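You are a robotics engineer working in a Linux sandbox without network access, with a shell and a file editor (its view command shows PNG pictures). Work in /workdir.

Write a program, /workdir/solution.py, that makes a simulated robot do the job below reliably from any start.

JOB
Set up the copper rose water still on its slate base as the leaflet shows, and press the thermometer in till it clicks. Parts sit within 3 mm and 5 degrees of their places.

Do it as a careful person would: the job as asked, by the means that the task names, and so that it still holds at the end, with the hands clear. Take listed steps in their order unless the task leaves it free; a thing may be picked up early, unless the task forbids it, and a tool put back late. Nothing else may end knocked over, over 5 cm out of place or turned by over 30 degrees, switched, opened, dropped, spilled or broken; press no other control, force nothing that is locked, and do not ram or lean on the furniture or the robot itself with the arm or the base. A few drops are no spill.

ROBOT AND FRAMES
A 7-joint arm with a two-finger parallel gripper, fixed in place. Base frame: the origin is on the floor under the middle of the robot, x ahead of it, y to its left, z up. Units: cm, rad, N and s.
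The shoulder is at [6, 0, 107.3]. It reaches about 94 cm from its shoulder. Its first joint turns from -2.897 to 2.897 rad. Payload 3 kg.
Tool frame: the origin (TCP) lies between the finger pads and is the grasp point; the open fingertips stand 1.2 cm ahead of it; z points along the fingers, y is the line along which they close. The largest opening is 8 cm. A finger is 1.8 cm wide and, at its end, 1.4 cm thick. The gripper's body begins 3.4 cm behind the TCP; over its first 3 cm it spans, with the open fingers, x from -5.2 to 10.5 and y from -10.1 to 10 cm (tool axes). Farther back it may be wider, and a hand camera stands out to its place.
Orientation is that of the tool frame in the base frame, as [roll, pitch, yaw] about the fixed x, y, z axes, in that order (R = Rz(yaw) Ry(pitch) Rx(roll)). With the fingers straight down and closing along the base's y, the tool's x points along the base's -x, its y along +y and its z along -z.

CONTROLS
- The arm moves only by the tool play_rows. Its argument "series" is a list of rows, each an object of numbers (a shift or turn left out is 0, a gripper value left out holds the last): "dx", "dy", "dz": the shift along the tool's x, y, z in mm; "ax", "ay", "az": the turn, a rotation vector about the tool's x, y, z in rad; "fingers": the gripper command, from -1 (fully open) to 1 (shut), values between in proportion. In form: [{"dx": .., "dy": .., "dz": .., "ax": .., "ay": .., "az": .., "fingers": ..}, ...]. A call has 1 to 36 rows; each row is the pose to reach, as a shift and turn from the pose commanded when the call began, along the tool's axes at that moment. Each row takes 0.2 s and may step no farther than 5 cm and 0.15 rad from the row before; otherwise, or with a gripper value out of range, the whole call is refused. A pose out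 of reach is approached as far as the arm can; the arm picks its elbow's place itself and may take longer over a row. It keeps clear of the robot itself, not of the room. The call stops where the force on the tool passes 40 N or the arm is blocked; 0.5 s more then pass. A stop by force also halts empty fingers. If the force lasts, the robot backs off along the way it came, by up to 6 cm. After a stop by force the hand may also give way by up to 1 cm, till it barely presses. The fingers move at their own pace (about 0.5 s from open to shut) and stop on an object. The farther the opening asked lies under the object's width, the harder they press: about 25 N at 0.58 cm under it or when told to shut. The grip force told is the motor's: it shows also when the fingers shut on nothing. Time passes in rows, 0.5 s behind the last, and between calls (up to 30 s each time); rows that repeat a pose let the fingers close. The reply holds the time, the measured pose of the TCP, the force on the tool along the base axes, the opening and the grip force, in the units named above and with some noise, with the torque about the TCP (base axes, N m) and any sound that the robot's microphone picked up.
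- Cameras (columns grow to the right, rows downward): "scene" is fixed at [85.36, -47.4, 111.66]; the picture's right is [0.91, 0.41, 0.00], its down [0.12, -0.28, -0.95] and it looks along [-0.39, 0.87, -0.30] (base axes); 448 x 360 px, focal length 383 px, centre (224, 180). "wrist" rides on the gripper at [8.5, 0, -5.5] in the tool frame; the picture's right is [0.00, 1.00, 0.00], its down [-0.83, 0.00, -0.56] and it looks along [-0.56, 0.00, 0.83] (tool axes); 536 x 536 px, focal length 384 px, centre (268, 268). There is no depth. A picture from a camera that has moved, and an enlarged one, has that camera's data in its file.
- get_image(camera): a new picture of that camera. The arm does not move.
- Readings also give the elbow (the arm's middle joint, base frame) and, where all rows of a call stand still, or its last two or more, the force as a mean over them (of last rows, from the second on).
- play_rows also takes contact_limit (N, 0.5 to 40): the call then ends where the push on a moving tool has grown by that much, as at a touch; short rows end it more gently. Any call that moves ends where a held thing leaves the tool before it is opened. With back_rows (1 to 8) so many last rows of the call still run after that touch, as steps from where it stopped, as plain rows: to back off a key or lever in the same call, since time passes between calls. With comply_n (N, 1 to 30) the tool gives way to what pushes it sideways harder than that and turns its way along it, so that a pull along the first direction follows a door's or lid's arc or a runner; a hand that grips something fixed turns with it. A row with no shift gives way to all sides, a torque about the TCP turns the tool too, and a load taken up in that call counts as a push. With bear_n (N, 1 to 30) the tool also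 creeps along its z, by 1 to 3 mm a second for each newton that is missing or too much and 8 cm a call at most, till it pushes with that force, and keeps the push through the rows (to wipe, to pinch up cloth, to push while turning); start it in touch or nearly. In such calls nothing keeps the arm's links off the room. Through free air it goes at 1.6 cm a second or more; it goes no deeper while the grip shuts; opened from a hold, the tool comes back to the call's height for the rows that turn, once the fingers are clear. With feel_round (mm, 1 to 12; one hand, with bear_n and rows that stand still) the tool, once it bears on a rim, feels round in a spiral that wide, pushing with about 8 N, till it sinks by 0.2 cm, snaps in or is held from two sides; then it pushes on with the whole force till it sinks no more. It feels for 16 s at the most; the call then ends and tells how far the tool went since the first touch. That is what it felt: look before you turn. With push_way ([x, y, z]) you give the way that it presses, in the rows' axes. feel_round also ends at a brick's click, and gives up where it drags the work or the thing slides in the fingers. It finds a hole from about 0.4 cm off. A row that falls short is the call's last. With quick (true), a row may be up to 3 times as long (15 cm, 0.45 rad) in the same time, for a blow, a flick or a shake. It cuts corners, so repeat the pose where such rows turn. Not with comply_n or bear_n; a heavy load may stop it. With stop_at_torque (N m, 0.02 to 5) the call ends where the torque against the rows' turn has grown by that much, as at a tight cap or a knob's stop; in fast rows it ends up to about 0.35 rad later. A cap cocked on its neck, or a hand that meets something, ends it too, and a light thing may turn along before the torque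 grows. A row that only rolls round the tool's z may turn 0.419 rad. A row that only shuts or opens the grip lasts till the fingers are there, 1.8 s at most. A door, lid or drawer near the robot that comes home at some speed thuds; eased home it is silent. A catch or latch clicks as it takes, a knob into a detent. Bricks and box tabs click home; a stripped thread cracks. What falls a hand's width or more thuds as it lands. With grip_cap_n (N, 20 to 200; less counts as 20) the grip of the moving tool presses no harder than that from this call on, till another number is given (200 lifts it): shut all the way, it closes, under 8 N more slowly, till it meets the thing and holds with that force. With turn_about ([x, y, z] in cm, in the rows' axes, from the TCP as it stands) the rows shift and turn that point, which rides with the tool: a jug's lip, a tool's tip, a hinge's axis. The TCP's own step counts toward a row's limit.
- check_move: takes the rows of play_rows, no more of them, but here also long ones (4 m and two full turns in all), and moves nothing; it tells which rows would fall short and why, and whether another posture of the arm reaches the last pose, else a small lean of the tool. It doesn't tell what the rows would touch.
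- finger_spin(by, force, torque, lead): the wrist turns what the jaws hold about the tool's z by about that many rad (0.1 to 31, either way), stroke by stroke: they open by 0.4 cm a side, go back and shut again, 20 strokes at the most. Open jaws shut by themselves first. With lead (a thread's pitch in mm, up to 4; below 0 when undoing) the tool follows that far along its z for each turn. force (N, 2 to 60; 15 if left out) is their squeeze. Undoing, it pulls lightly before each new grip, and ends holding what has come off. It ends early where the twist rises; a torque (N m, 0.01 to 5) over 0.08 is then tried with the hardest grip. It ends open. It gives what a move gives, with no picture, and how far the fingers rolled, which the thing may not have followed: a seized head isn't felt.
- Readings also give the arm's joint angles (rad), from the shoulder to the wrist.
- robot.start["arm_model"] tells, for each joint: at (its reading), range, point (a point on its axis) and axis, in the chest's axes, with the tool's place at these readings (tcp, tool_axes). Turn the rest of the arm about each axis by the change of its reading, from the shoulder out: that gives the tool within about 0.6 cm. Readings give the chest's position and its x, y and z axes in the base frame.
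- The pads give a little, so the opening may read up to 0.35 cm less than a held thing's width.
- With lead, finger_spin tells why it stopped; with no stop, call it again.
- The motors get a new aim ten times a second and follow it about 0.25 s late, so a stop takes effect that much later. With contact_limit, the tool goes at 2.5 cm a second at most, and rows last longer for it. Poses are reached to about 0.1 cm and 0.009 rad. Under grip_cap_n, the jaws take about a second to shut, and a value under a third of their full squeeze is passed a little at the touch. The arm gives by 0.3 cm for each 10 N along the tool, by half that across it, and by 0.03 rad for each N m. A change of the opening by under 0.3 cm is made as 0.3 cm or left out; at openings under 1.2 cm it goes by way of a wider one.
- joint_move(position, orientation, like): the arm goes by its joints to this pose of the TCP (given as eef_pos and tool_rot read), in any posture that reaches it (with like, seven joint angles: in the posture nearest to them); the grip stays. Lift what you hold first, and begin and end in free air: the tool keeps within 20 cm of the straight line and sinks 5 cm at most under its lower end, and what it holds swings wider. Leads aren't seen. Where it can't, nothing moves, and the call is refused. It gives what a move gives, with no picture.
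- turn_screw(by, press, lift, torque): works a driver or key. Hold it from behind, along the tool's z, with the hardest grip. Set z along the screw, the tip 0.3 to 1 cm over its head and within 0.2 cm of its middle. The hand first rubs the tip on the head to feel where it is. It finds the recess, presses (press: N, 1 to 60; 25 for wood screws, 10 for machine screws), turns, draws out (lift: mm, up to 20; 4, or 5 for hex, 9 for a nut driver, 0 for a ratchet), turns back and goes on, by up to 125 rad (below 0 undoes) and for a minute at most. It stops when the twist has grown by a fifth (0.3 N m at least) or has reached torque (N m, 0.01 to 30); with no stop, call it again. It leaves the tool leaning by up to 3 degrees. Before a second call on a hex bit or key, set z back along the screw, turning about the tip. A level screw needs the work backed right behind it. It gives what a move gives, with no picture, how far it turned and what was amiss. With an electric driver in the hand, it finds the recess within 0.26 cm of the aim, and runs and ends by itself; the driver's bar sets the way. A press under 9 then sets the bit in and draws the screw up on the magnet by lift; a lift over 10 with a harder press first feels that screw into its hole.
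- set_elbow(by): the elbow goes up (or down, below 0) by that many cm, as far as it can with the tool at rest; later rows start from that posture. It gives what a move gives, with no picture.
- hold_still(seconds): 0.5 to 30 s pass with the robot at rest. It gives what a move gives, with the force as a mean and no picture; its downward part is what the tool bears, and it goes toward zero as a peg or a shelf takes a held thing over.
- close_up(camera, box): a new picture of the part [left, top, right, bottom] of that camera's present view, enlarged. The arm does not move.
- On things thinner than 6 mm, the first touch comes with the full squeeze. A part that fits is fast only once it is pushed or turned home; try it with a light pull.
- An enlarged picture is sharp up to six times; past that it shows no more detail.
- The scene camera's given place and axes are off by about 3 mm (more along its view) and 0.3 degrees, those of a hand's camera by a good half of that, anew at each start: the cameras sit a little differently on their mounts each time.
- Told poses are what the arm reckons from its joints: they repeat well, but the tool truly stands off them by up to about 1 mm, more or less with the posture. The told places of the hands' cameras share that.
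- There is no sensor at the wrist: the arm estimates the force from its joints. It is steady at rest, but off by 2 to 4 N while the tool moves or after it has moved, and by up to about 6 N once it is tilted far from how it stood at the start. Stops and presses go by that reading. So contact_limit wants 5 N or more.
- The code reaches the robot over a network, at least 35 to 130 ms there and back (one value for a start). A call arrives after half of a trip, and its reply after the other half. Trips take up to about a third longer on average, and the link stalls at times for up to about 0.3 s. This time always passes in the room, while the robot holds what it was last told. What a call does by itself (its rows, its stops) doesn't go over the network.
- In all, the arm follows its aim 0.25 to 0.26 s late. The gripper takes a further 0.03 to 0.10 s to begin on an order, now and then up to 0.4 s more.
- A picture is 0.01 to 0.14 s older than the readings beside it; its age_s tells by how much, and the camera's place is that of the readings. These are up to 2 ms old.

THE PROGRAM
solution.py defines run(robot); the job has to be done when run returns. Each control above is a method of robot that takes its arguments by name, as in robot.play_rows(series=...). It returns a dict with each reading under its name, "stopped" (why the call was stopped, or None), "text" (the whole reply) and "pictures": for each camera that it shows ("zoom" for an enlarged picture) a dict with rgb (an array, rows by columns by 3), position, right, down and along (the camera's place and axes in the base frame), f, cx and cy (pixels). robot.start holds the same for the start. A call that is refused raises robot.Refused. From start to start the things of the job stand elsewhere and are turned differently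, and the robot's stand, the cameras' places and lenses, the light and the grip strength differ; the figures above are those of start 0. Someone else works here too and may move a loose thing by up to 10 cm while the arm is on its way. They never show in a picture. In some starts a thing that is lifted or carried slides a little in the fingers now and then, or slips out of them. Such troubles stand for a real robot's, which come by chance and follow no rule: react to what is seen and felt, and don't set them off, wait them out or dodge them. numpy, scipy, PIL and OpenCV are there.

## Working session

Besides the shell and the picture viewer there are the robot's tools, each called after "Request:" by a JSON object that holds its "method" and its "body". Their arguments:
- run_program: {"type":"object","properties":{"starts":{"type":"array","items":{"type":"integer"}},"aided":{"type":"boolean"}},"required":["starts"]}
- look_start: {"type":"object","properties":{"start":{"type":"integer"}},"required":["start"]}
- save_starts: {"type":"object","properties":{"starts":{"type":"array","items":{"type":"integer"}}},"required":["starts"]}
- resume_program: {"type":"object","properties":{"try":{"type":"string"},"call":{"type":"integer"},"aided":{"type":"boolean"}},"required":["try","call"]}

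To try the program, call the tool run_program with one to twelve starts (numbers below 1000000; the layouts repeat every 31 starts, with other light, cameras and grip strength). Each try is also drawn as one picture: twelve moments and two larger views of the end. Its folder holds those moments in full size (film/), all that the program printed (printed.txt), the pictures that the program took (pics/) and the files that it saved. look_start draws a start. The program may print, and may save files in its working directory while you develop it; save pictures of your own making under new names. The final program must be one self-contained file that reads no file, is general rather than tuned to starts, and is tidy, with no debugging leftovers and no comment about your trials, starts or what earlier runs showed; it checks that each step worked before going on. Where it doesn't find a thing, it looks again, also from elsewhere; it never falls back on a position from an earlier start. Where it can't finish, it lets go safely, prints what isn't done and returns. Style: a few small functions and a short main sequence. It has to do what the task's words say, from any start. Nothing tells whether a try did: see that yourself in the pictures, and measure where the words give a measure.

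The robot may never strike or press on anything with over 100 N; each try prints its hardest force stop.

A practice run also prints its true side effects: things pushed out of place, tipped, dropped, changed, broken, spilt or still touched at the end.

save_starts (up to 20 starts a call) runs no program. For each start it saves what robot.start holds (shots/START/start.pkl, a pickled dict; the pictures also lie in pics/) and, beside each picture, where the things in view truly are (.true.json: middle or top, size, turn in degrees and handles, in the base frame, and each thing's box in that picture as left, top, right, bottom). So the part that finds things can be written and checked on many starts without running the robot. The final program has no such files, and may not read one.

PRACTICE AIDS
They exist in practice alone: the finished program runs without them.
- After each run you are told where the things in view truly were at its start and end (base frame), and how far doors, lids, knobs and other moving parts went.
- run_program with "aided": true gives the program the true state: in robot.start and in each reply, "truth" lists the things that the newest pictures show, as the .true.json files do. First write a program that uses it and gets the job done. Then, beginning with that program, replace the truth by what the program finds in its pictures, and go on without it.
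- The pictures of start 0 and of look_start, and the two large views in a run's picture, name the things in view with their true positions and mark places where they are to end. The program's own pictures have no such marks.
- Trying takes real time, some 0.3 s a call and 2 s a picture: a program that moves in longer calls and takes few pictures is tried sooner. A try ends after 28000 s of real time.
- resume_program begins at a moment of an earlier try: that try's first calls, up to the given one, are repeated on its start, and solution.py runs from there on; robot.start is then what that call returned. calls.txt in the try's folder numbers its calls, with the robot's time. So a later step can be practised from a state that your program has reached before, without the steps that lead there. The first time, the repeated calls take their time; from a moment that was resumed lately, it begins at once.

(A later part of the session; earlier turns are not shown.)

```bash
cd /workdir && wc -l src/* && cat src/40_bench.py && cat build.sh
```

```text
   91 src/10_parts.py
   29 src/11_shapes.py
   80 src/12_kit.py
  262 src/20_vision.py
  150 src/30_arm.py
   84 src/40_bench.py
  197 src/50_find.py
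   98 src/60_plan.py
  234 src/70_handle.py
 1225 total
# ---------------------------------------------------------------------------- finding a way round


class Bench:
    """The poses of the things on the table, and the names of the parts that are in place."""

    def __init__(self):
        self.poses, self.done, self.leaflet_shifted = {}, [], False

    def missing(self):
        return [name for name in KIT if name not in self.poses]

    def near(self, frame, but):
        """The (shape, pose) pairs that may hide a thing at frame."""
        return [(SHAPES[name], place) for name, place in self.poses.items()
                if name in SHAPES and name != but and np.hypot(*(place - frame)[:2, 3]) < 14]

    def gauge(self, *but, table=TABLE):
        """A function that tells how far balls are from the table and from the things on it."""
        tree = cKDTree(np.vstack([apply(place, SKINS[name]) for name, place in self.poses.items() if name not in but]))
        return lambda balls: np.minimum(tree.query(balls[:, :3], distance_upper_bound=10)[0], balls[:, 2] - table) - balls[:, 3]


def robot_balls(tool, hand):
    """The balls of the arm and of the hand (given in the tool's frame); None if the pose is out of reach."""
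    arm = arm_balls(tool)
    return None if arm is None else np.vstack([carried(tool, hand), arm])


def within_reach(tool):
    """The pose, drawn in toward the shoulder or out from it as far as the arm needs."""
    far = np.linalg.norm(apply(tool, [0, 0, -WRIST_BACK]) - SHOULDER) > 50
    tries = (from_polar(polar(tool) + np.eye(7)[1] * (-step if far else step)) for step in np.arange(0, 25, 0.5))
    return next((near for near in tries if arm_balls(near) is not None), tool)


def route(start, goal, balls, gaps, margin=2.0):
    """Poses that go up from start, over whatever is in the way, and down to goal."""
    line, heights = [start] + between(start, goal), []
    for tool in line:
        for _ in range(25):
            swept = robot_balls(within_reach(tool), balls)
            if gaps(carried(tool, balls) if swept is None else swept).min() > margin:
                break
            tool = raised(tool, 1.5)
        heights.append(tool[2, 3])
    heights = maximum_filter1d(heights, 3, mode="nearest")
    heights = np.minimum(np.maximum.accumulate(heights), np.maximum.accumulate(heights[::-1])[::-1])
    corners = [raised(tool, height - tool[2, 3]) for tool, height in zip(line, heights)]
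    corners = [start, *(within_reach(tool) for a, b in zip([start] + corners, corners + [goal]) for tool in between(a, b, 4.0, 0.14))]
    return [tool for a, b in zip(corners, corners[1:] + [goal]) for tool in between(a, b, 4.2, 0.145)]


def travel(hand, bench, goal, opening=None):
    """Takes the hand, and the part that it holds, to goal."""
    balls = hand_balls(max(hand.opening, opening or 0))
    if hand.held:
        balls = np.vstack([balls, np.insert(apply(hand.grip.part, SKINS[hand.held][::13]), 3, 0.3, 1)])
    for _ in range(3):
        if not hand.follow(route(hand.aim, goal, balls, bench.gauge(hand.held)), opening):
            raise Trouble(f"the arm was stopped on its way: {hand.reply['stopped']}")
        if np.abs(hand.tool - goal).max() < 0.5:
            return
    raise Trouble("the arm did not get where it was sent")


def viewpoint(bench, target, distance, roll, tilt):
    """A free pose from which the camera looks at target, as nearly with this roll and tilt as the arm allows."""
    gaps = bench.gauge()
    ways = grid(np.arange(0, 25, 4), np.arange(-0.75, 0.65, 0.15), [1, 0.6, 0.3, 0])
    for farther, leaning, share in ways[np.argsort(ways[:, 0] / 4 + np.abs(ways[:, 1] - tilt) - 4 * ways[:, 2])]:
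        tool = tool_pose((0, 0, 0), bearing(target) + share * roll, leaning)
        tool[:3, 3] = target - apply(tool @ CAMERA, (distance + farther) * np.array([0, -0.12, 1]))
        balls = robot_balls(tool, hand_balls(8))
        if balls is not None and gaps(balls).min() > 3:
            return tool
    raise Trouble("there is no place to look from")


def look_at(hand, bench, target, distance=40, roll=0.0, tilt=-0.45):
    travel(hand, bench, viewpoint(bench, target, distance, roll, tilt), opening=8)
    hand.raise_elbow()
    return hand.look()

#!/bin/bash
# usage: build.sh [dev files...]
cd /workdir; cat src/*.py "$@" > solution.py; python3 -m py_compile solution.py && echo built $(wc -l < solution.py)
```

```bash
cd /workdir && cat src/50_find.py
```

```text
# --------------------------------------------------------------------------------- finding things

SURE, LIKELY, PRESENT = 0.44, 0.33, 0.2       # scores of a fit
ENOUGH = {"pipe": 0.2, "wick": 0.3}       # the parts with few clear edges score less
EASIEST_FIRST = ("pipe", "ring", "boiler", "lid", "helmet", "pot", "column", "tripod", "bottle", "funnel", "coil",
                 "burner", "basket", "sieve", "thermometer", "wick")


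def tiles(centre, radius):
    """Points 10 cm apart that cover the table's top up to radius from centre."""
    line = np.arange(-np.ceil(radius / 10 - 0.5), radius / 10 + 0.5) * 10
    return grid(centre[0] + line, centre[1] + line, [TABLE])


def play(name, frame, shift):
    """The six nudges that are open to a part that rests at frame."""
    if lean_of(frame) > 0.3:
        return np.array([shift, shift, shift, 0.2 * shift, 0.2 * shift, 0.2 * shift * (name in TURNS)])
    return np.array([shift, shift, 0.05, 0.015, 0.015, 0.15 * shift * (name in TURNS)])


def find_slate(hand, bench):
    """Looks round for the slate, then from four sides at it, which also calibrates the camera."""
    start = bearing(hand.tool[:3, 3])
    for side in start + np.array([0, 0.7, -0.7, 1.3, -1.3, 0.35, -0.35, 1.0, -1.0]):
        spot = apply(pose(SHOULDER * [1, 1, 0], (0, 0, np.clip(side, -2.2, 2.2))), (56, 0, TABLE))
        frames = [pose((x, y, SLATE_TOP)) for x, y, _ in tiles(spot, 25)]
        rings, score = search([look_at(hand, bench, spot, 44)], [lathe(body.profile) for body in SLATE[:2]], frames, level(5))
        if score > 0.5:
            turns = [rings @ pose(turn=(0, 0, angle)) @ pose((TOWER, 0, 0)) for angle in np.arange(0, 2 * np.pi, 0.02)]
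            slate, score = search([look_at(hand, bench, rings[:3, 3], 42)], SLATE[2:], turns, level(0.2))
            if score > 0.4:
                break
    else:
        raise Trouble("the slate is nowhere to be seen")
    bench.poses["slate"] = pose((*slate[:2, 3], SLATE_TOP), (0, 0, yaw_of(slate)))
    bench.poses["leaflet"] = bench.poses["slate"] @ pose((0, 12, -1.8))
    pictures = [look_at(hand, bench, slate[:3, 3], 33, roll, 0) for roll in (-1.5, 3.1, 1.5, 0)]
    bench.poses["slate"], hand.mount = calibrate(pictures, SLATE, bench.poses["slate"])


def free_room(bench, but):
    """A function that tells how far points are, seen from above, from the table's edge and the known things."""
    taken = cKDTree(np.vstack([apply(place, SKINS[name][::3])[:, :2] for name, place in bench.poses.items() if name != but]))

    def room(points, most=1.0):
        x, y, _ = apply(inv(bench.poses["slate"]), points).T
        return np.min([65 - np.abs(x), y + 25.5, 38 - y, taken.query(points[:, :2], distance_upper_bound=most)[0].clip(0, most)], 0)
    return room


def find_upright(pictures, bench, name):
    """The best fit of a part that stands on the table or waits in its holder."""
    shape, slate, room, found = SHAPES[name], bench.poses["slate"], free_room(bench, name), []
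    frames = [pose(spot) for spot in tiles(slate[:3, 3], 65)]
    if name == "tripod":
        ring, score = search(pictures, shape[:1], frames, level(5), room=room)
        found.append(search(pictures, shape, [ring @ pose(turn=(0, 0, a)) for a in np.arange(0, 2.1, 0.07) if score], level(0.4)))
    elif name != "pipe":
        found.append(search(pictures, shape, frames, level(5), room=room))
    if name in HOLDERS:
        found.append(search(pictures, shape, [slate @ pose(HOLDERS[name])], level(0.3)))
    return best_of(found)


def find_tumbled(pictures, bench, name, spot):
    """The best fit of a part near spot: standing or lying there, or else leaning on something."""
    shape, others = SHAPES[name], bench.near(pose(spot), name)
    step = 0.45 / np.linalg.norm(SKINS[name] - middle_of(shape), axis=1).max()

    def best(tilts, rises):
        frames = []
        for tilt in tilts:
            count = 2 * np.pi / step * (1 if name in TURNS else abs(np.sin(tilt[1])))
            frames += turned(resting(name, pose(turn=tilt), spot), int(count) + 1, spot)
        frame, score = search(pictures, shape, frames, level(3, rises), [.3, .3, .3, .1, .1, .1 * (name in TURNS)], None, others, 2)
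        if score > PRESENT / 2:
            frame, score = best_of([(frame, score), fit(pictures, shape, frame, play(name, frame, 0.4), others)])
            score *= min(2.5 * share_shown(pictures, shape, frame, others), 1)
        return frame, score - 0.04 * np.any(tilts) - 0.04 * any(rises)

    found = best_of(best([tilt], [0]) for tilt in rests(name))
    if found[1] < LIKELY and bench.gauge(name, table=-np.inf)(np.r_[spot, 0][None])[0] < 5:
        tilts = rests(name) if name in TURNS else grid([0], np.arange(0, np.pi, step), [0])
        found = best_of([found, best(tilts, np.arange(0, 3.1, 0.6))])
    return found


def strays(pictures, bench):
    """Spots on the table where the pictures show sharp detail that is no known thing: the plainest first."""
    slate, xs, ys = bench.poses["slate"], np.arange(-63.5, 63.5, 0.25), np.arange(-23.3, 42, 0.25)
    spots, sums = apply(slate, grid(xs, ys, [TABLE - SLATE_TOP])), np.zeros((len(ys), len(xs), 2))
    known = np.vstack([apply(place, SKINS[name]) for name, place in bench.poses.items()])
    known = known[np.any(np.abs(apply(inv(slate), known) + UP) > [13.8, 6.1, 1.05], 1)]       # all but the slate's top
    for picture in pictures:
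        free = picture.clear_of(known, 1.7 * picture.focal / (picture.camera[2, 3] - TABLE))
        smooth = cv2.GaussianBlur(picture.rgb, (0, 0), 1.5)
        sharp = np.linalg.norm(picture.rgb - smooth, axis=2) > 2.1 + 0.017 * smooth.mean(2)
        seen = (in_view(picture, spots) & in_view(picture, spots + 2 * UP)).reshape(len(ys), -1, 1)
        sums += seen * sample(np.dstack([sharp * free, free]), picture.pixels(spots).reshape(len(ys), -1, 2))
    sharp, free = cv2.GaussianBlur(sums, (0, 0), 5).reshape(-1, 2).T
    merit, found = sharp / (free + 0.5), []
    while len(found) < 4 and merit.max() > 0.08:
        found.append(spots[merit.argmax()])
        merit[np.linalg.norm(spots - found[-1], axis=1) < 4] = 0
    return found


def close_looks(hand, bench, spot):
    """Pictures of a spot from three sides, without the edges of the things that are known."""
    pictures = [look_at(hand, bench, spot + 2 * UP, 28, *view) for view in ((-1.1, 0), (0.1, -0.45), (1.3, 0))]
    for picture in pictures:
        for shape, frame in bench.near(pose(spot), None) + [(SLATE, bench.poses["slate"])]:
            picture.forget(apply(frame, outline(picture, shape, frame, bench.near(frame, None))[0]))
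    return pictures


def hunt(hand, bench, names, spots):
    """Looks closely at one spot after the other, until these parts are found."""
    fits = []
    for spot in spots:
        if wanted := [name for name in names if name not in bench.poses]:
            pictures = close_looks(hand, bench, spot)
            name, frame, score = max(((name, *find_tumbled(pictures, bench, name, spot)) for name in wanted), key=lambda found: found[2])
            fits.append((name, frame, score))
            if score > SURE:
                bench.poses[name] = frame
    for name, frame, score in sorted(fits, key=lambda found: -found[2]):
        if score > min(LIKELY, ENOUGH.get(name, 1)):
            bench.poses.setdefault(name, frame)


def find_leaflet(pictures, bench, guess):
    turns = [guess @ pose(turn=(0, 0, angle)) for angle in np.arange(-0.4, 0.41, 0.025)]
    bench.poses["leaflet"], _ = search(pictures, LEAFLET, turns, level(14))


def survey(hand, bench):
    """Looks over the whole table for the leaflet and for every part whose place is not known."""
    slate = bench.poses["slate"]
    for xs, ys, distance in (((-39, -13, 13, 39), (-14, 12), 40), ((-46, -23, 0, 23, 46), (-18, 1, 20), 33)):
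        if bench.missing():
            spots = [(x, y, 0) for k, y in enumerate(ys) for x in xs[::(-1) ** k]]
            pictures = [look_at(hand, bench, spot, distance) for spot in apply(slate, spots)]
            find_leaflet(pictures, bench, slate @ pose((0, 24, -1.8)))
            for needed in (SURE, LIKELY):
                for name in sorted(bench.missing(), key=EASIEST_FIRST.index):
                    frame, score = find_upright(pictures, bench, name)
                    if score > min(needed, ENOUGH.get(name, 1)):
                        bench.poses[name] = frame
            hunt(hand, bench, bench.missing(), strays(pictures, bench))


def find_again(hand, bench, name):
    """Looks for a part round about where it was last, in its holder, on its seat, and then over the whole table."""
    if name in bench.poses:
        last = apply(bench.poses.pop(name), middle_of(SHAPES[name]))
        below = np.r_[last[:2], TABLE]
        spots = [below, *strays([look_at(hand, bench, below, 38, roll) for roll in (-0.7, 0.7)], bench)]
        if name in HOLDERS:
            spots.append(apply(bench.poses["slate"], HOLDERS[name]))
        if KIT[name].on in ("slate", *bench.done):
            spots.append(seat_of(bench, name)[:3, 3])
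        hunt(hand, bench, [name], sorted(spots, key=lambda spot: np.linalg.norm(spot - last)))
    if name not in bench.poses:
        survey(hand, bench)
    if name not in bench.poses:
        raise Trouble("it is nowhere to be seen")


def gone(picture, bench, name):
    """Whether the picture shows a part's place without the part."""
    shape, frame = SHAPES[name], bench.poses[name]
    others = bench.near(frame, name)
    return share_shown([picture], shape, frame, others) > 0.7 and refine([picture], shape, frame, play(name, frame, 0.2), others)[1] < PRESENT


def look_over(hand, bench, name):
    """Makes sure that a part and the loose parts round it are where they are thought to be."""
    if name not in bench.poses:
        find_again(hand, bench, name)
    spot = apply(bench.poses[name], middle_of(SHAPES[name]))
    picture = look_at(hand, bench, spot, 34)
    loose = [other for other in KIT if other in bench.poses and other not in bench.done]
    for other in [other for other in loose if np.hypot(*(bench.poses[other][:3, 3] - spot)[:2]) < 22 and gone(picture, bench, other)]:
        find_again(hand, bench, other)


def review(hand, bench):
    """Takes the uppermost parts of the still off the list of those done, if they have been knocked away."""
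    for left in (True, False):
        for name in [name for name in reversed(bench.done) if (name in LEFT) == left]:
            if not gone(look_at(hand, bench, apply(bench.poses[name], middle_of(SHAPES[name])), 30), bench, name):
                break
            bench.done.remove(name)
```

```bash
cd /workdir && cat src/70_handle.py
```

```text
# ---------------------------------------------------------------------------------- handling parts

SQUEEZE, TOUCH = 25, 6      # N
STEM_IN = 0.74              # no higher than this above its seat, the thermometer's stem is in the socket


def see(hand, bench, name, frame, spread):
    """The pose and the score of a part near frame, from a close picture."""
    picture = hand.look(np.vstack([apply(frame, SKINS[name][::9]) + shift for shift in grid(*[[-0.7, 0.7]] * 3)]))
    return fit([picture], SHAPES[name], frame, spread, bench.near(frame, name))


def check_grip(hand):
    """Sees how the part really sits in the fingers, where it may have slid."""
    points = apply(hand.tool @ hand.grip.part, SKINS[hand.held][::9])
    picture = hand.look(np.vstack([points + shift for shift in grid(*[[-1.2, 1.2]] * 3)]))
    shape = [body._replace(frame=hand.grip.part @ body.frame) for body in SHAPES[hand.held]]
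    near = fit([picture], shape, hand.tool, [.06, .03, .04, .01, .02, .015])
    far = fit([picture], shape, hand.tool, [.8, .1, 1.2, .03, .35, .03])
    frame, score = far if far[1] > near[1] + 0.05 else near
    if score < PRESENT:
        raise Trouble("it can't be made out in the fingers")
    hand.grip = hand.grip._replace(part=inv(hand.tool) @ frame @ hand.grip.part)


def grasp(hand, bench, name, grip):
    """Takes a last look at a part from just above it, and closes the fingers on it."""
    frame, width = bench.poses[name], grip.hold.width
    travel(hand, bench, backed(frame, grip, 6), jaws(grip.hold))
    frame, score = see(hand, bench, name, frame, play(name, frame, 0.5))
    if score < PRESENT:
        raise Trouble("it is not where it was")
    bench.poses[name], tool = frame, backed(frame, grip, 0)
    hand.go(backed(frame, grip, 2.5), 1.5)
    hand.go(tool, 0.5, contact_limit=TOUCH)
    if np.abs(hand.tool - tool).max() > 0.35:
        raise Trouble("the fingers met something")
    hand.set_jaws(0, grip_cap_n=SQUEEZE)
    if not -0.45 * width ** 0.5 < hand.opening - width < 0.4:
        raise Trouble("the fingers did not close on it")
    centred = inv(hand.tool) @ frame
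    centred[1, 3] = grip.part[1, 3]
    hand.held, hand.grip = name, grip._replace(part=centred)


def lift(hand):
    tool = hand.aim
    if not (hand.go(raised(tool, 4), 0.7) and hand.go(raised(tool, 8), 2)):
        raise Trouble(f"the lift was stopped: {hand.reply['stopped']}")
    check_grip(hand)


def carry(hand, bench, seats, depth):
    """Brings the held part over the seat that suits its grip best. Returns that seat."""
    cost, seat = best_seat(hand.held, seats, hand.grip, bench.gauge(hand.held))
    if cost == np.inf:
        raise Trouble("it can't be set down as it is held")
    travel(hand, bench, raised(seat, depth + 2.5) @ inv(hand.grip.part))
    check_grip(hand)
    return seat


def above(hand, seat):
    """How far the held part is above seat."""
    return (hand.tool - seat @ inv(hand.grip.part))[2, 3]


def lower(hand, seat, depth):
    """Lowers the held part onto seat until it touches."""
    goal = seat @ inv(hand.grip.part)
    heights = [h for h in (depth + 0.3, 1.6) if h <= depth + 0.3]
    if all(hand.go(raised(goal, h), 0.5 if h > depth else 0.3, contact_limit=TOUCH) for h in heights):
        hand.go(raised(goal, -0.05), 0.15, contact_limit=TOUCH)


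def set_in(hand, seat, depth):
    """Sets the held part into its seat, trying a little to each side if it catches."""
    for k in range(12):
        lower(hand, pose(0.075 * np.sqrt(k) * np.array([np.cos(2.4 * k), np.sin(2.4 * k), 0])) @ seat, depth)
        if above(hand, seat) < 0.25:
            return
        hand.go(raised(seat, depth + 1) @ inv(hand.grip.part), 0.7)
        check_grip(hand)
    raise Trouble("it does not go in")


def press_in(hand, bench):
    """Feels for the socket with the thermometer's stem, then presses harder and harder until it clicks."""
    seat = pose(seat_of(bench, hand.held)[:3, 3], (0, 0, yaw_of(hand.tool @ hand.grip.part)))
    goal, down = seat @ inv(hand.grip.part), [float(x) for x in -hand.tool[2, :3]]
    hand.set_jaws(0, grip_cap_n=70)
    if above(hand, seat) > STEM_IN:
        lower(hand, seat, KIT[hand.held].depth)
    if above(hand, seat) > STEM_IN:
        hand.follow([hand.aim] * 4, bear_n=10, feel_round=3, push_way=down)
    if above(hand, seat) > STEM_IN:
        raise Trouble("it does not go in")
    hand.go(raised(goal, above(hand, seat)))
    for force in (10, 17, 24, 30):
        if hand.held not in hand.clicked:
            hand.follow([hand.aim] * 8, bear_n=force, push_way=down)
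    hand.go(raised(hand.aim, 0.025 * hand.reply["ft_force"][2]))
    hand.go(raised(goal, above(hand, seat)))


def let_go(hand, bench):
    frame, grip = hand.tool @ hand.grip.part, hand.grip
    bench.poses[hand.held], hand.held = frame, None
    hand.set_jaws(max(jaws(grip.hold), hand.opening + 0.6))
    back = hand.aim @ inv(backed(frame, grip, 0))
    hand.follow([back @ backed(frame, grip, distance) for distance in (0.4, 1, 1.7, 2.5, 4, 6, 6)])


def check_seat(hand, bench, name):
    """Sees that the part just let go sits where it belongs, and notes its place for the parts to come."""
    seat, top = seat_of(bench, name), KIT[name].holds[0].height * UP
    guess = pose(seat[:3, 3], (0, 0, yaw_of(bench.poses[name])))
    frame, score = see(hand, bench, name, guess, [.15, .15, .15, .03, .03, .02 * (name in TURNS)])
    offset = apply(frame, top) - apply(seat, top)
    if score < PRESENT or np.abs(offset).max() > 0.27 or lean_of(frame) > 0.07:
        raise Trouble("it does not sit in its place")
    if name == "thermometer" and name not in hand.clicked:
        raise Trouble("it has not clicked")
    bench.poses[name] = pose(seat[:3, 3] + offset * [1, 1, 0], (0, 0, yaw_of(frame)))
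    bench.done.append(name)


def put_back(hand, bench):
    """Lowers the held part to where it was picked, or failing that straight down."""
    try:
        hand.go(within_reach(raised(hand.tool, 3)), 1)
        travel(hand, bench, raised(bench.poses[hand.held], 5) @ inv(hand.grip.part))
        lower(hand, bench.poses[hand.held], 4)
    except Trouble:
        if not hand.empty():
            hand.go(raised(hand.tool, TABLE - hand.tool[2, 3]), 1, contact_limit=TOUCH)


def free_hand(hand, bench):
    """Leaves the hand empty and in free air, whatever has gone wrong."""
    if hand.held and not hand.empty():
        put_back(hand, bench)
    if hand.held:
        let_go(hand, bench)
    else:
        hand.set_jaws(hand.opening + 0.6)
        hand.go(within_reach(raised(hand.tool, 6)), 1)


# ---------------------------------------------------------------------------------------- the job


def shift_leaflet(hand, bench, name):
    """Slides the leaflet's corner beside a part back by three fingers' width."""
    leaflet = bench.poses["leaflet"]
    side = np.sign(apply(inv(leaflet), bench.poses[name][:3, 3])[0])
    start, end = (tool_pose(apply(leaflet, (18 * side, y, 3)), yaw_of(leaflet) + np.pi / 2, 0.8) for y in (-3, 4))
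    bench.leaflet_shifted = True
    travel(hand, bench, start, opening=0)
    hand.go(end, 0.4, contact_limit=25)
    hand.go(start, 1)
    find_leaflet([look_at(hand, bench, apply(leaflet, (x, 0, 0))) for x in (-6, 8)], bench, leaflet)


def set_aside(hand, bench, name):
    """Moves a part that no grip can bring to its seat to a clear spot: upright if it can, else on its side."""
    points = SKINS[name]
    tipping = np.arctan2(np.ptp(points[points[:, 2] < 0.1, 1]) / 2, points[:, 2].mean())
    for lean in (0, *np.arange(0.35, tipping - 0.2, 0.35), np.pi / 2):
        seats = spare_seats(bench, name, lean)
        if grip := choose_grip(bench, name, seats, KIT[name].holds):
            grasp(hand, bench, name, grip)
            lift(hand)
            lower(hand, raised(carry(hand, bench, seats, 1), -0.2), 1)
            let_go(hand, bench)
            return find_again(hand, bench, name)
    raise Trouble("there is no way to grip it")


def fit_part(hand, bench, name):
    """Takes one part to its seat."""
    look_over(hand, bench, name)
    part, seats = KIT[name], seats_of(bench, name)
    grip = choose_grip(bench, name, seats, part.holds[:1])
    if grip is None:
        if not bench.leaflet_shifted and choose_grip(bench, name, seats, part.holds[:1], "leaflet"):
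            return shift_leaflet(hand, bench, name)
        return set_aside(hand, bench, name)
    grasp(hand, bench, name, grip)
    if name != "thermometer":
        lift(hand)
        set_in(hand, carry(hand, bench, seats, part.depth), part.depth)
    else:
        if np.linalg.norm((bench.poses[name] - seats[0])[:3, 3]) > 1:     # once in the socket, it would lift the pipe
            lift(hand)
            carry(hand, bench, seats, part.depth)
        press_in(hand, bench)
    let_go(hand, bench)
    check_seat(hand, bench, name)


def recover(hand, bench, name):
    free_hand(hand, bench)
    find_again(hand, bench, name)
    review(hand, bench)


def assemble(hand, bench, tries=14):
    """Fits the parts in the leaflet's order. After trouble it finds the part anew and starts over with it."""
    tried, step = [], fit_part
    while name := next((name for name in KIT if name not in bench.done), None):
        if tried.count(name) == tries:
            raise Trouble(f"the {KIT[name].title} could not be fitted")
        tried.append(name)
        try:
            step(hand, bench, name)
            step = fit_part
        except Trouble as trouble:
            print(f"{KIT[name].title}: {trouble}")
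            step = recover


def run(robot):
    hand, bench = Hand(robot), Bench()
    try:
        find_slate(hand, bench)
        survey(hand, bench)
        assemble(hand, bench)
    except (Trouble, robot.Refused) as trouble:
        print(f"Stopped: {trouble}. Not fitted:", ", ".join(KIT[name].title for name in KIT if name not in bench.done))
        free_hand(hand, bench)
    hand.go(within_reach(raised(hand.tool, 8)), opening=8)
```

```bash
cd /workdir && cat src/10_parts.py src/11_shapes.py src/12_kit.py
```

```text
"""Sets up the copper rose water still on its slate base and presses the thermometer home.

Every part is described by the outline of its turned surfaces. The hand camera fits these outlines
to its pictures: on the table to find a part, in the fingers to see how it is held, and on the
still to check that it sits. Lengths are in cm, angles in rad, poses are 4 x 4 matrices.
"""
from collections import namedtuple
from itertools import takewhile

import cv2
import numpy as np
from scipy.ndimage import maximum_filter1d
from scipy.spatial import ConvexHull, cKDTree
from scipy.spatial.transform import Rotation

# ------------------------------------------------------------------------------------------ poses


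def pose(at=(0, 0, 0), turn=(0, 0, 0)):
    """The pose with this origin and rotation vector."""
    result = np.eye(4)
    result[:3, :3] = Rotation.from_rotvec(turn).as_matrix()
    result[:3, 3] = at
    return result


def apply(frame, points):
    return np.asarray(points, float) @ frame[:3, :3].T + frame[:3, 3]


def nudged(frame, step):
    """The pose shifted by step[:3] and turned by step[3:], both along its own axes."""
    return frame @ pose(step[:3], step[3:])


def raised(frame, height):
    return pose((0, 0, height)) @ frame


def turned(frame, count, about):
    """The pose, turned in count steps round the vertical through about."""
    return [pose(about, (0, 0, 2 * np.pi * k / count)) @ pose(-about) @ frame for k in range(count)]


def turn_of(frame):
    return Rotation.from_matrix(frame[:3, :3]).as_rotvec()


def yaw_of(frame):
    return np.arctan2(frame[1, 0], frame[0, 0])


def lean_of(frame):
    return np.arccos(np.clip(frame[2, 2], -1, 1))


def unit(vectors):
    return vectors / (np.linalg.norm(vectors, axis=-1, keepdims=True) + 1e-12)


def grid(*axes):
    return np.stack(np.meshgrid(*axes), -1).reshape(-1, len(axes)).astype(float)


inv = np.linalg.inv

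# ---------------------------------------------------------------------------------------- the kit

Lathe = namedtuple("Lathe", "profile frame drawn")


def lathe(numbers, at=(0, 0, 0), turn=(0, 0, 0), drawn="all"):
    """A turned body. Its profile (r, z, r, z, ...) runs out along the foot, up, and back inside.

    drawn tells which of its edges show in pictures: "all", "sides" or None.
    """
    return Lathe(np.reshape(numbers, (-1, 2)).astype(float), pose(at, turn), drawn)


def thrice(numbers, radius, at=(0, 0, 0)):
    angles = np.radians([90, 210, 330])
    return [lathe(numbers, np.add(at, [radius * np.cos(a), radius * np.sin(a), 0])) for a in angles]


def stroke(start, end):
    """A straight line on the leaflet, which leans back from its foot."""
    a, b = apply(pose((0, 0, 0.5), (1.065, 0, 0)), [[*start, 0], [*end, 0]])
    turn = unit(np.cross([0, 0, 1], b - a)) * np.arccos(unit(b - a)[2])
    return lathe([.01, 0, .01, np.linalg.norm(b - a)], a, turn)


SHAPES = {
    "burner": [lathe([0, 0, 2.3, 0, 2.35, .08, 2.35, 2.25, 2.05, 2.56, .89, 2.56, .89, 3.16, .64, 3.16, .54, 3.05, .54, 2.56, 0, 2.56])],
    "wick": [lathe([0, 0, .44, 0, .44, .57, 1.02, .57, 1.02, 1.6, .34, 1.6, .34, 1.96, .27, 1.96, .27, 2.38, 0, 2.38])],
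    "ring": [lathe([4.11, 0, 4.39, 0, 4.39, 6.57, 4.21, 6.57, 4.11, 6.46, 4.11, 0])],
    "boiler": [lathe([0, 0, 4.0, 0, 4.0, .72, 4.6, .72, 4.79, 1.2, 4.78, 3.55, 4.5, 4.56, 3.6, 5.45, 2.79, 5.79, 2.79, 7.58, 2.67, 7.58, 2.54, 7.39, 2.54, 5.79, 2.08, 5.79])],
    "sieve": [lathe([0, 0, 2.45, 0, 2.45, .2, .55, .2, .55, 1.68, .45, 1.78, 0, 1.78])],
    "column": [lathe([2.21, 0, 2.44, 0, 2.44, 1.0, 2.84, 1.0, 2.84, 1.4, 2.74, 1.5, 2.74, 5.7, 2.84, 5.7, 2.84, 6.2, 2.67, 6.2, 2.55, 6.07, 2.55, 1.4, 2.21, 1.4, 2.21, 0])],
    "basket": [lathe([0, 0, 2.3, 0, 2.44, .14, 2.44, 3.2, 2.36, 3.2, 2.36, 2.9]), lathe([2.35, 3.0, .55, 3.0], drawn=None), lathe([.55, 3.3, .55, 5.48, .45, 5.58, 0, 5.58])],
    "helmet": [lathe([0, 0, 2.44, 0, 2.44, 1.0, 2.85, 1.0, 3.35, 1.56, 3.58, 2.2, 3.33, 3.0, 2.52, 3.76, .9, 4.59, .9, 6.18, .65, 6.18, .5, 6.03, .5, 4.1])],
    "bottle": [lathe([0, 0, 1.65, 0, 1.86, .22, 1.86, 1.39]), lathe([1.87, 1.39, 1.87, 4.17]), lathe([1.86, 4.17, 1.86, 4.66, 1.67, 5.14, 1.35, 5.4, .89, 5.62, .89, 6.77, .6, 6.77, .49, 5.82])],
    "funnel": [lathe([0, 0, .45, 0, .45, 1.49, .95, 1.49, .95, 1.8, 2.1, 3.08, 2.1, 4.08, 2.03, 4.08, 2.03, 3.11, .33, 1.58, .33, 0])],
    "tripod": [lathe([3.68, 10.32, 4.05, 10.32, 4.05, 12.3, 3.78, 12.3, 3.68, 12.19, 3.68, 10.32])] + thrice([0, 0, .39, 0, .39, 11.9, .3, 12.0, 0, 12.0], 4.55),
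    "pot": [lathe([.5, 0, 3.57, 0, 3.57, 1.0, 4.04, 1.0, 4.04, 1.3, 3.85, 1.55, 3.85, 7.3, 4.02, 7.5, 4.02, 7.75, 3.78, 7.75, 3.67, 7.63, 3.67, .5, 1.0, .5, 1.0, 1.2, .75, 1.2, .5, .9, .5, 0])],
    "coil": [lathe([0, 0, .33, 0, .45, .12, .45, 2.41, 1.04, 2.41, 1.04, 2.8, 0, 2.8]), lathe([0, 8.21, .79, 8.21, .79, 11.38, .69, 11.38, .51, 11.2, .51, 10.0]),
             lathe([2.25, 3.25, 2.6, 3.65, 2.6, 6.95, 2.25, 7.35, 1.93, 6.95, 1.93, 3.65, 2.25, 3.25], drawn=None), lathe([2.61, 3.65, 2.61, 6.85], drawn="sides")],
    "lid": [lathe([.89, 0, 3.55, 0, 3.55, .58, 3.99, .58, 3.99, .76, 1.25, .76, 1.25, 2.18, .89, 2.18, .89, 0])],
    "pipe": [lathe([0, 2.08, .43, 2.08, .43, 3.2, .84, 3.2, .84, 3.67, .47, 3.67], (-7.75, 0, 0)), lathe([.47, 3.67, .47, 4.7], (-7.75, 0, 0), drawn="sides"),
             lathe([0, 0, .43, 0, .43, 1.16, .84, 1.16, .84, 1.61, .47, 1.61], (7.75, 0, 0)), lathe([.47, 1.61, .47, 4.7], (7.75, 0, 0), drawn="sides"),
             lathe([.47, -6.6, .47, 6.6], (0, 0, 5.76), (0, np.pi / 2, 0), "sides"),
             lathe([0, 5.18, .78, 5.18, .78, 6.4]), lathe([.78, 6.4, .78, 7.65, .51, 7.65, .4, 7.51, .4, 6.4])],
    "thermometer": [lathe([0, 0, .32, 0, .32, 1.09, .7, 1.09, .7, 1.47, 1.5, 1.47, 1.5, 2.55, 1.36, 2.68, 0, 2.68])],
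}
SLATE = ([lathe([4.9, 0, 4.9, .6, 4.62, .6, 4.5, .48, 4.5, 0], (-7.75, 0, 0)),
          lathe([2.8, 0, 2.8, .5, 2.57, .5, 2.45, .38, 2.45, 0], (-7.75, 0, 0)),
          lathe([2.3, 0, 2.3, .6, 2.07, .6, 1.95, .48, 1.95, 0], (7.75, 0, 0))]
         + thrice([.85, 0, .85, 1.2, .61, 1.2, .46, 1.05, .46, 0], 4.55, (7.75, 0, 0)))
LEAFLET = ([stroke((x0, y), (x1, y)) for x0, x1, y in ((-21, 21, 0), (7.4, 19.6, 1.4), (7.4, 19.6, 7))]
           + [stroke((x, y0), (x, y1)) for x, y0, y1 in ((-21, 0, 18), (21, 0, 18), (7.4, 1.4, 7), (19.6, 1.4, 7))])


def middle_of(shape):
    return np.mean([apply(body.frame, [0, 0, body.profile[:, 1].mean()]) for body in shape], 0)


def skin(shape):
    """Points on the whole surface of a shape."""
    points = []
    for body in shape:
        for a, b in zip(body.profile, body.profile[1:]):
            for r, z in np.linspace(a, b, int(np.linalg.norm(b - a) / 0.3) + 2):
                angle = np.linspace(0, 2 * np.pi, int(20 * r) + 1, endpoint=False)
                points.append(apply(body.frame, np.c_[r * np.cos(angle), r * np.sin(angle), z + 0 * angle]))
    return np.vstack(points)


def boxes(*limits):
    """Points that fill these boxes (x from, x to, y from, y to, z from, z to)."""
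    return np.vstack([grid(*[np.linspace(a, b, int((b - a) / 0.6) + 2) for a, b in np.reshape(box, (3, 2))]) for box in limits])


TABLE, SLATE_TOP, TOWER = 74.0, 75.8, 7.75
SKINS = {name: skin(shape) for name, shape in SHAPES.items()}
SKINS["slate"] = np.vstack([skin(SLATE), boxes([-14.6, 14.2, -6.5, 6.5, -1.8, 0],      # the slate itself
                                               [-7, 11, -18.5, -14.5, -1.8, 1.2],      # the rack
                                               [27.6, 31.8, -16.1, -11.9, -1.8, 0.7],  # the block
                                               [-9.4, 8.9, -11.9, -9.1, -1.8, -1],     # the pipe's cradle
                                               [-9.4, -6.6, -11.9, -9.1, -1, 2.1],
                                               [6.1, 8.9, -11.9, -9.1, -1, 0],
                                               [-61, -37, 34, 34.5, -1.8, 11],         # the jars
                                               [-61, -37, 34, 42, -1.8, -1.5])])
SKINS["leaflet"] = np.vstack([apply(pose(turn=(1.065, 0, 0)), boxes([-21.5, 21.5, 0, 31, 0, 0.3])), boxes([-21.5, 21.5, 0, 20, 0, 0.3])])

# Where a part may wait in a holder, in the slate's frame.
HOLDERS = {"wick": (-4.8, -16.5, .6), "funnel": (.7, -16.5, -.3), "coil": (7.7, -16.5, -1.2),
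           "thermometer": (29.7, -14, .1), "pipe": (-.27, -10.47, -1.2)}

# A place to hold a part: the height of the pads' middle, the width there, the radius if it is a wall
# that is pinched, and how much wider the fingers stand as they come and go.
Hold = namedtuple("Hold", "height width wall slack", defaults=(0, 1.3))

# The parts in the leaflet's order: what each goes on, how far its foot is above the foot of that, how
# deep it goes in, and where to hold it. A second hold serves for turning it over.
Part = namedtuple("Part", "title on rise depth holds")
KIT = {
    "burner": Part("spirit burner", "slate", 0, 0.6, [Hold(1.8, 4.7), Hold(0.8, 4.7)]),
    "wick": Part("wick holder", "burner", 2.6, 0.6, [Hold(1.7, 2.05), Hold(1.0, 2.05)]),
    "ring": Part("stove ring", "slate", 0, 5.1, [Hold(5.6, 0.4, 4.22), Hold(1.0, 0.4, 4.22)]),
    "boiler": Part("boiler", "ring", 5.82, 0.7, [Hold(6.85, 5.55)]),
    "sieve": Part("sieve plate", "boiler", 5.78, 1.8, [Hold(1.4, 1.1, slack=0.6), Hold(0.1, 4.9)]),
    "column": Part("column", "boiler", 6.58, 1.4, [Hold(4.9, 5.7), Hold(2.0, 5.7)]),
    "basket": Part("petal basket", "column", 1.4, 4.8, [Hold(5.1, 1.1, slack=0.6), Hold(1.6, 4.9)]),
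    "helmet": Part("helmet", "column", 5.2, 1.8, [Hold(5.7, 1.8), Hold(0.0, 4.9)]),
    "bottle": Part("bottle", "slate", 0, 1.2, [Hold(4.0, 3.7), Hold(1.5, 3.7)]),
    "funnel": Part("funnel", "bottle", 5.3, 1.5, [Hold(3.6, 4.2), Hold(3.0, 4.2)]),
    "tripod": Part("tripod", "slate", 0, 9.4, [Hold(11.4, 0.45, 3.83)]),
    "pot": Part("cooler pot", "tripod", 11.4, 0.9, [Hold(6.5, 0.45, 3.78), Hold(0.0, 7.15, slack=0.85)]),
    "coil": Part("cooling coil", "pot", -0.96, 8.75, [Hold(10.2, 1.6), Hold(5.3, 5.2)]),
    "lid": Part("cooler lid", "coil", 8.15, 3.2, [Hold(2.0, 2.5), Hold(-0.4, 7.1, slack=0.9)]),
    "pipe": Part("swan neck pipe", "coil", 10.16, 1.2, [Hold(7.45, 1.56)]),
    "thermometer": Part("thermometer", "pipe", 6.6, 1.1, [Hold(1.95, 3.0), Hold(1.5, 3.0)]),
}
LEFT = ("burner", "wick", "ring", "boiler", "sieve", "column", "basket", "helmet")
TURNS = {"tripod": 3, "pipe": 1}        # the parts that are not round, and how many ways round they fit


def rests(name):
    """The turns (rotation vectors) with which a part can lie on a level top, upright first."""
    if name in TURNS:
        return [(angle, 0, 0) for angle in {"tripod": (0, 1.44, np.pi), "pipe": (0, np.pi / 2, -np.pi / 2)}[name]]
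    hull = ConvexHull(np.vstack([body.profile * [side, 1] for body in SHAPES[name] for side in (1, -1)]))
    lengths = np.linalg.norm(np.diff(hull.points[hull.simplices], axis=1)[:, 0], axis=1)
    return [(0, lean, 0) for lean in np.unique(np.arccos(-hull.equations[lengths > 0.15 * np.ptp(hull.points, axis=0).max(), 1]).round(2).tolist() + [0])]


def resting(name, frame, spot):
    """A part turned as in frame, with its middle over spot and its lowest point level with it."""
    points = apply(frame, SKINS[name])
    return pose(spot - [*apply(frame, middle_of(SHAPES[name]))[:2], points[:, 2].min()]) @ frame
```

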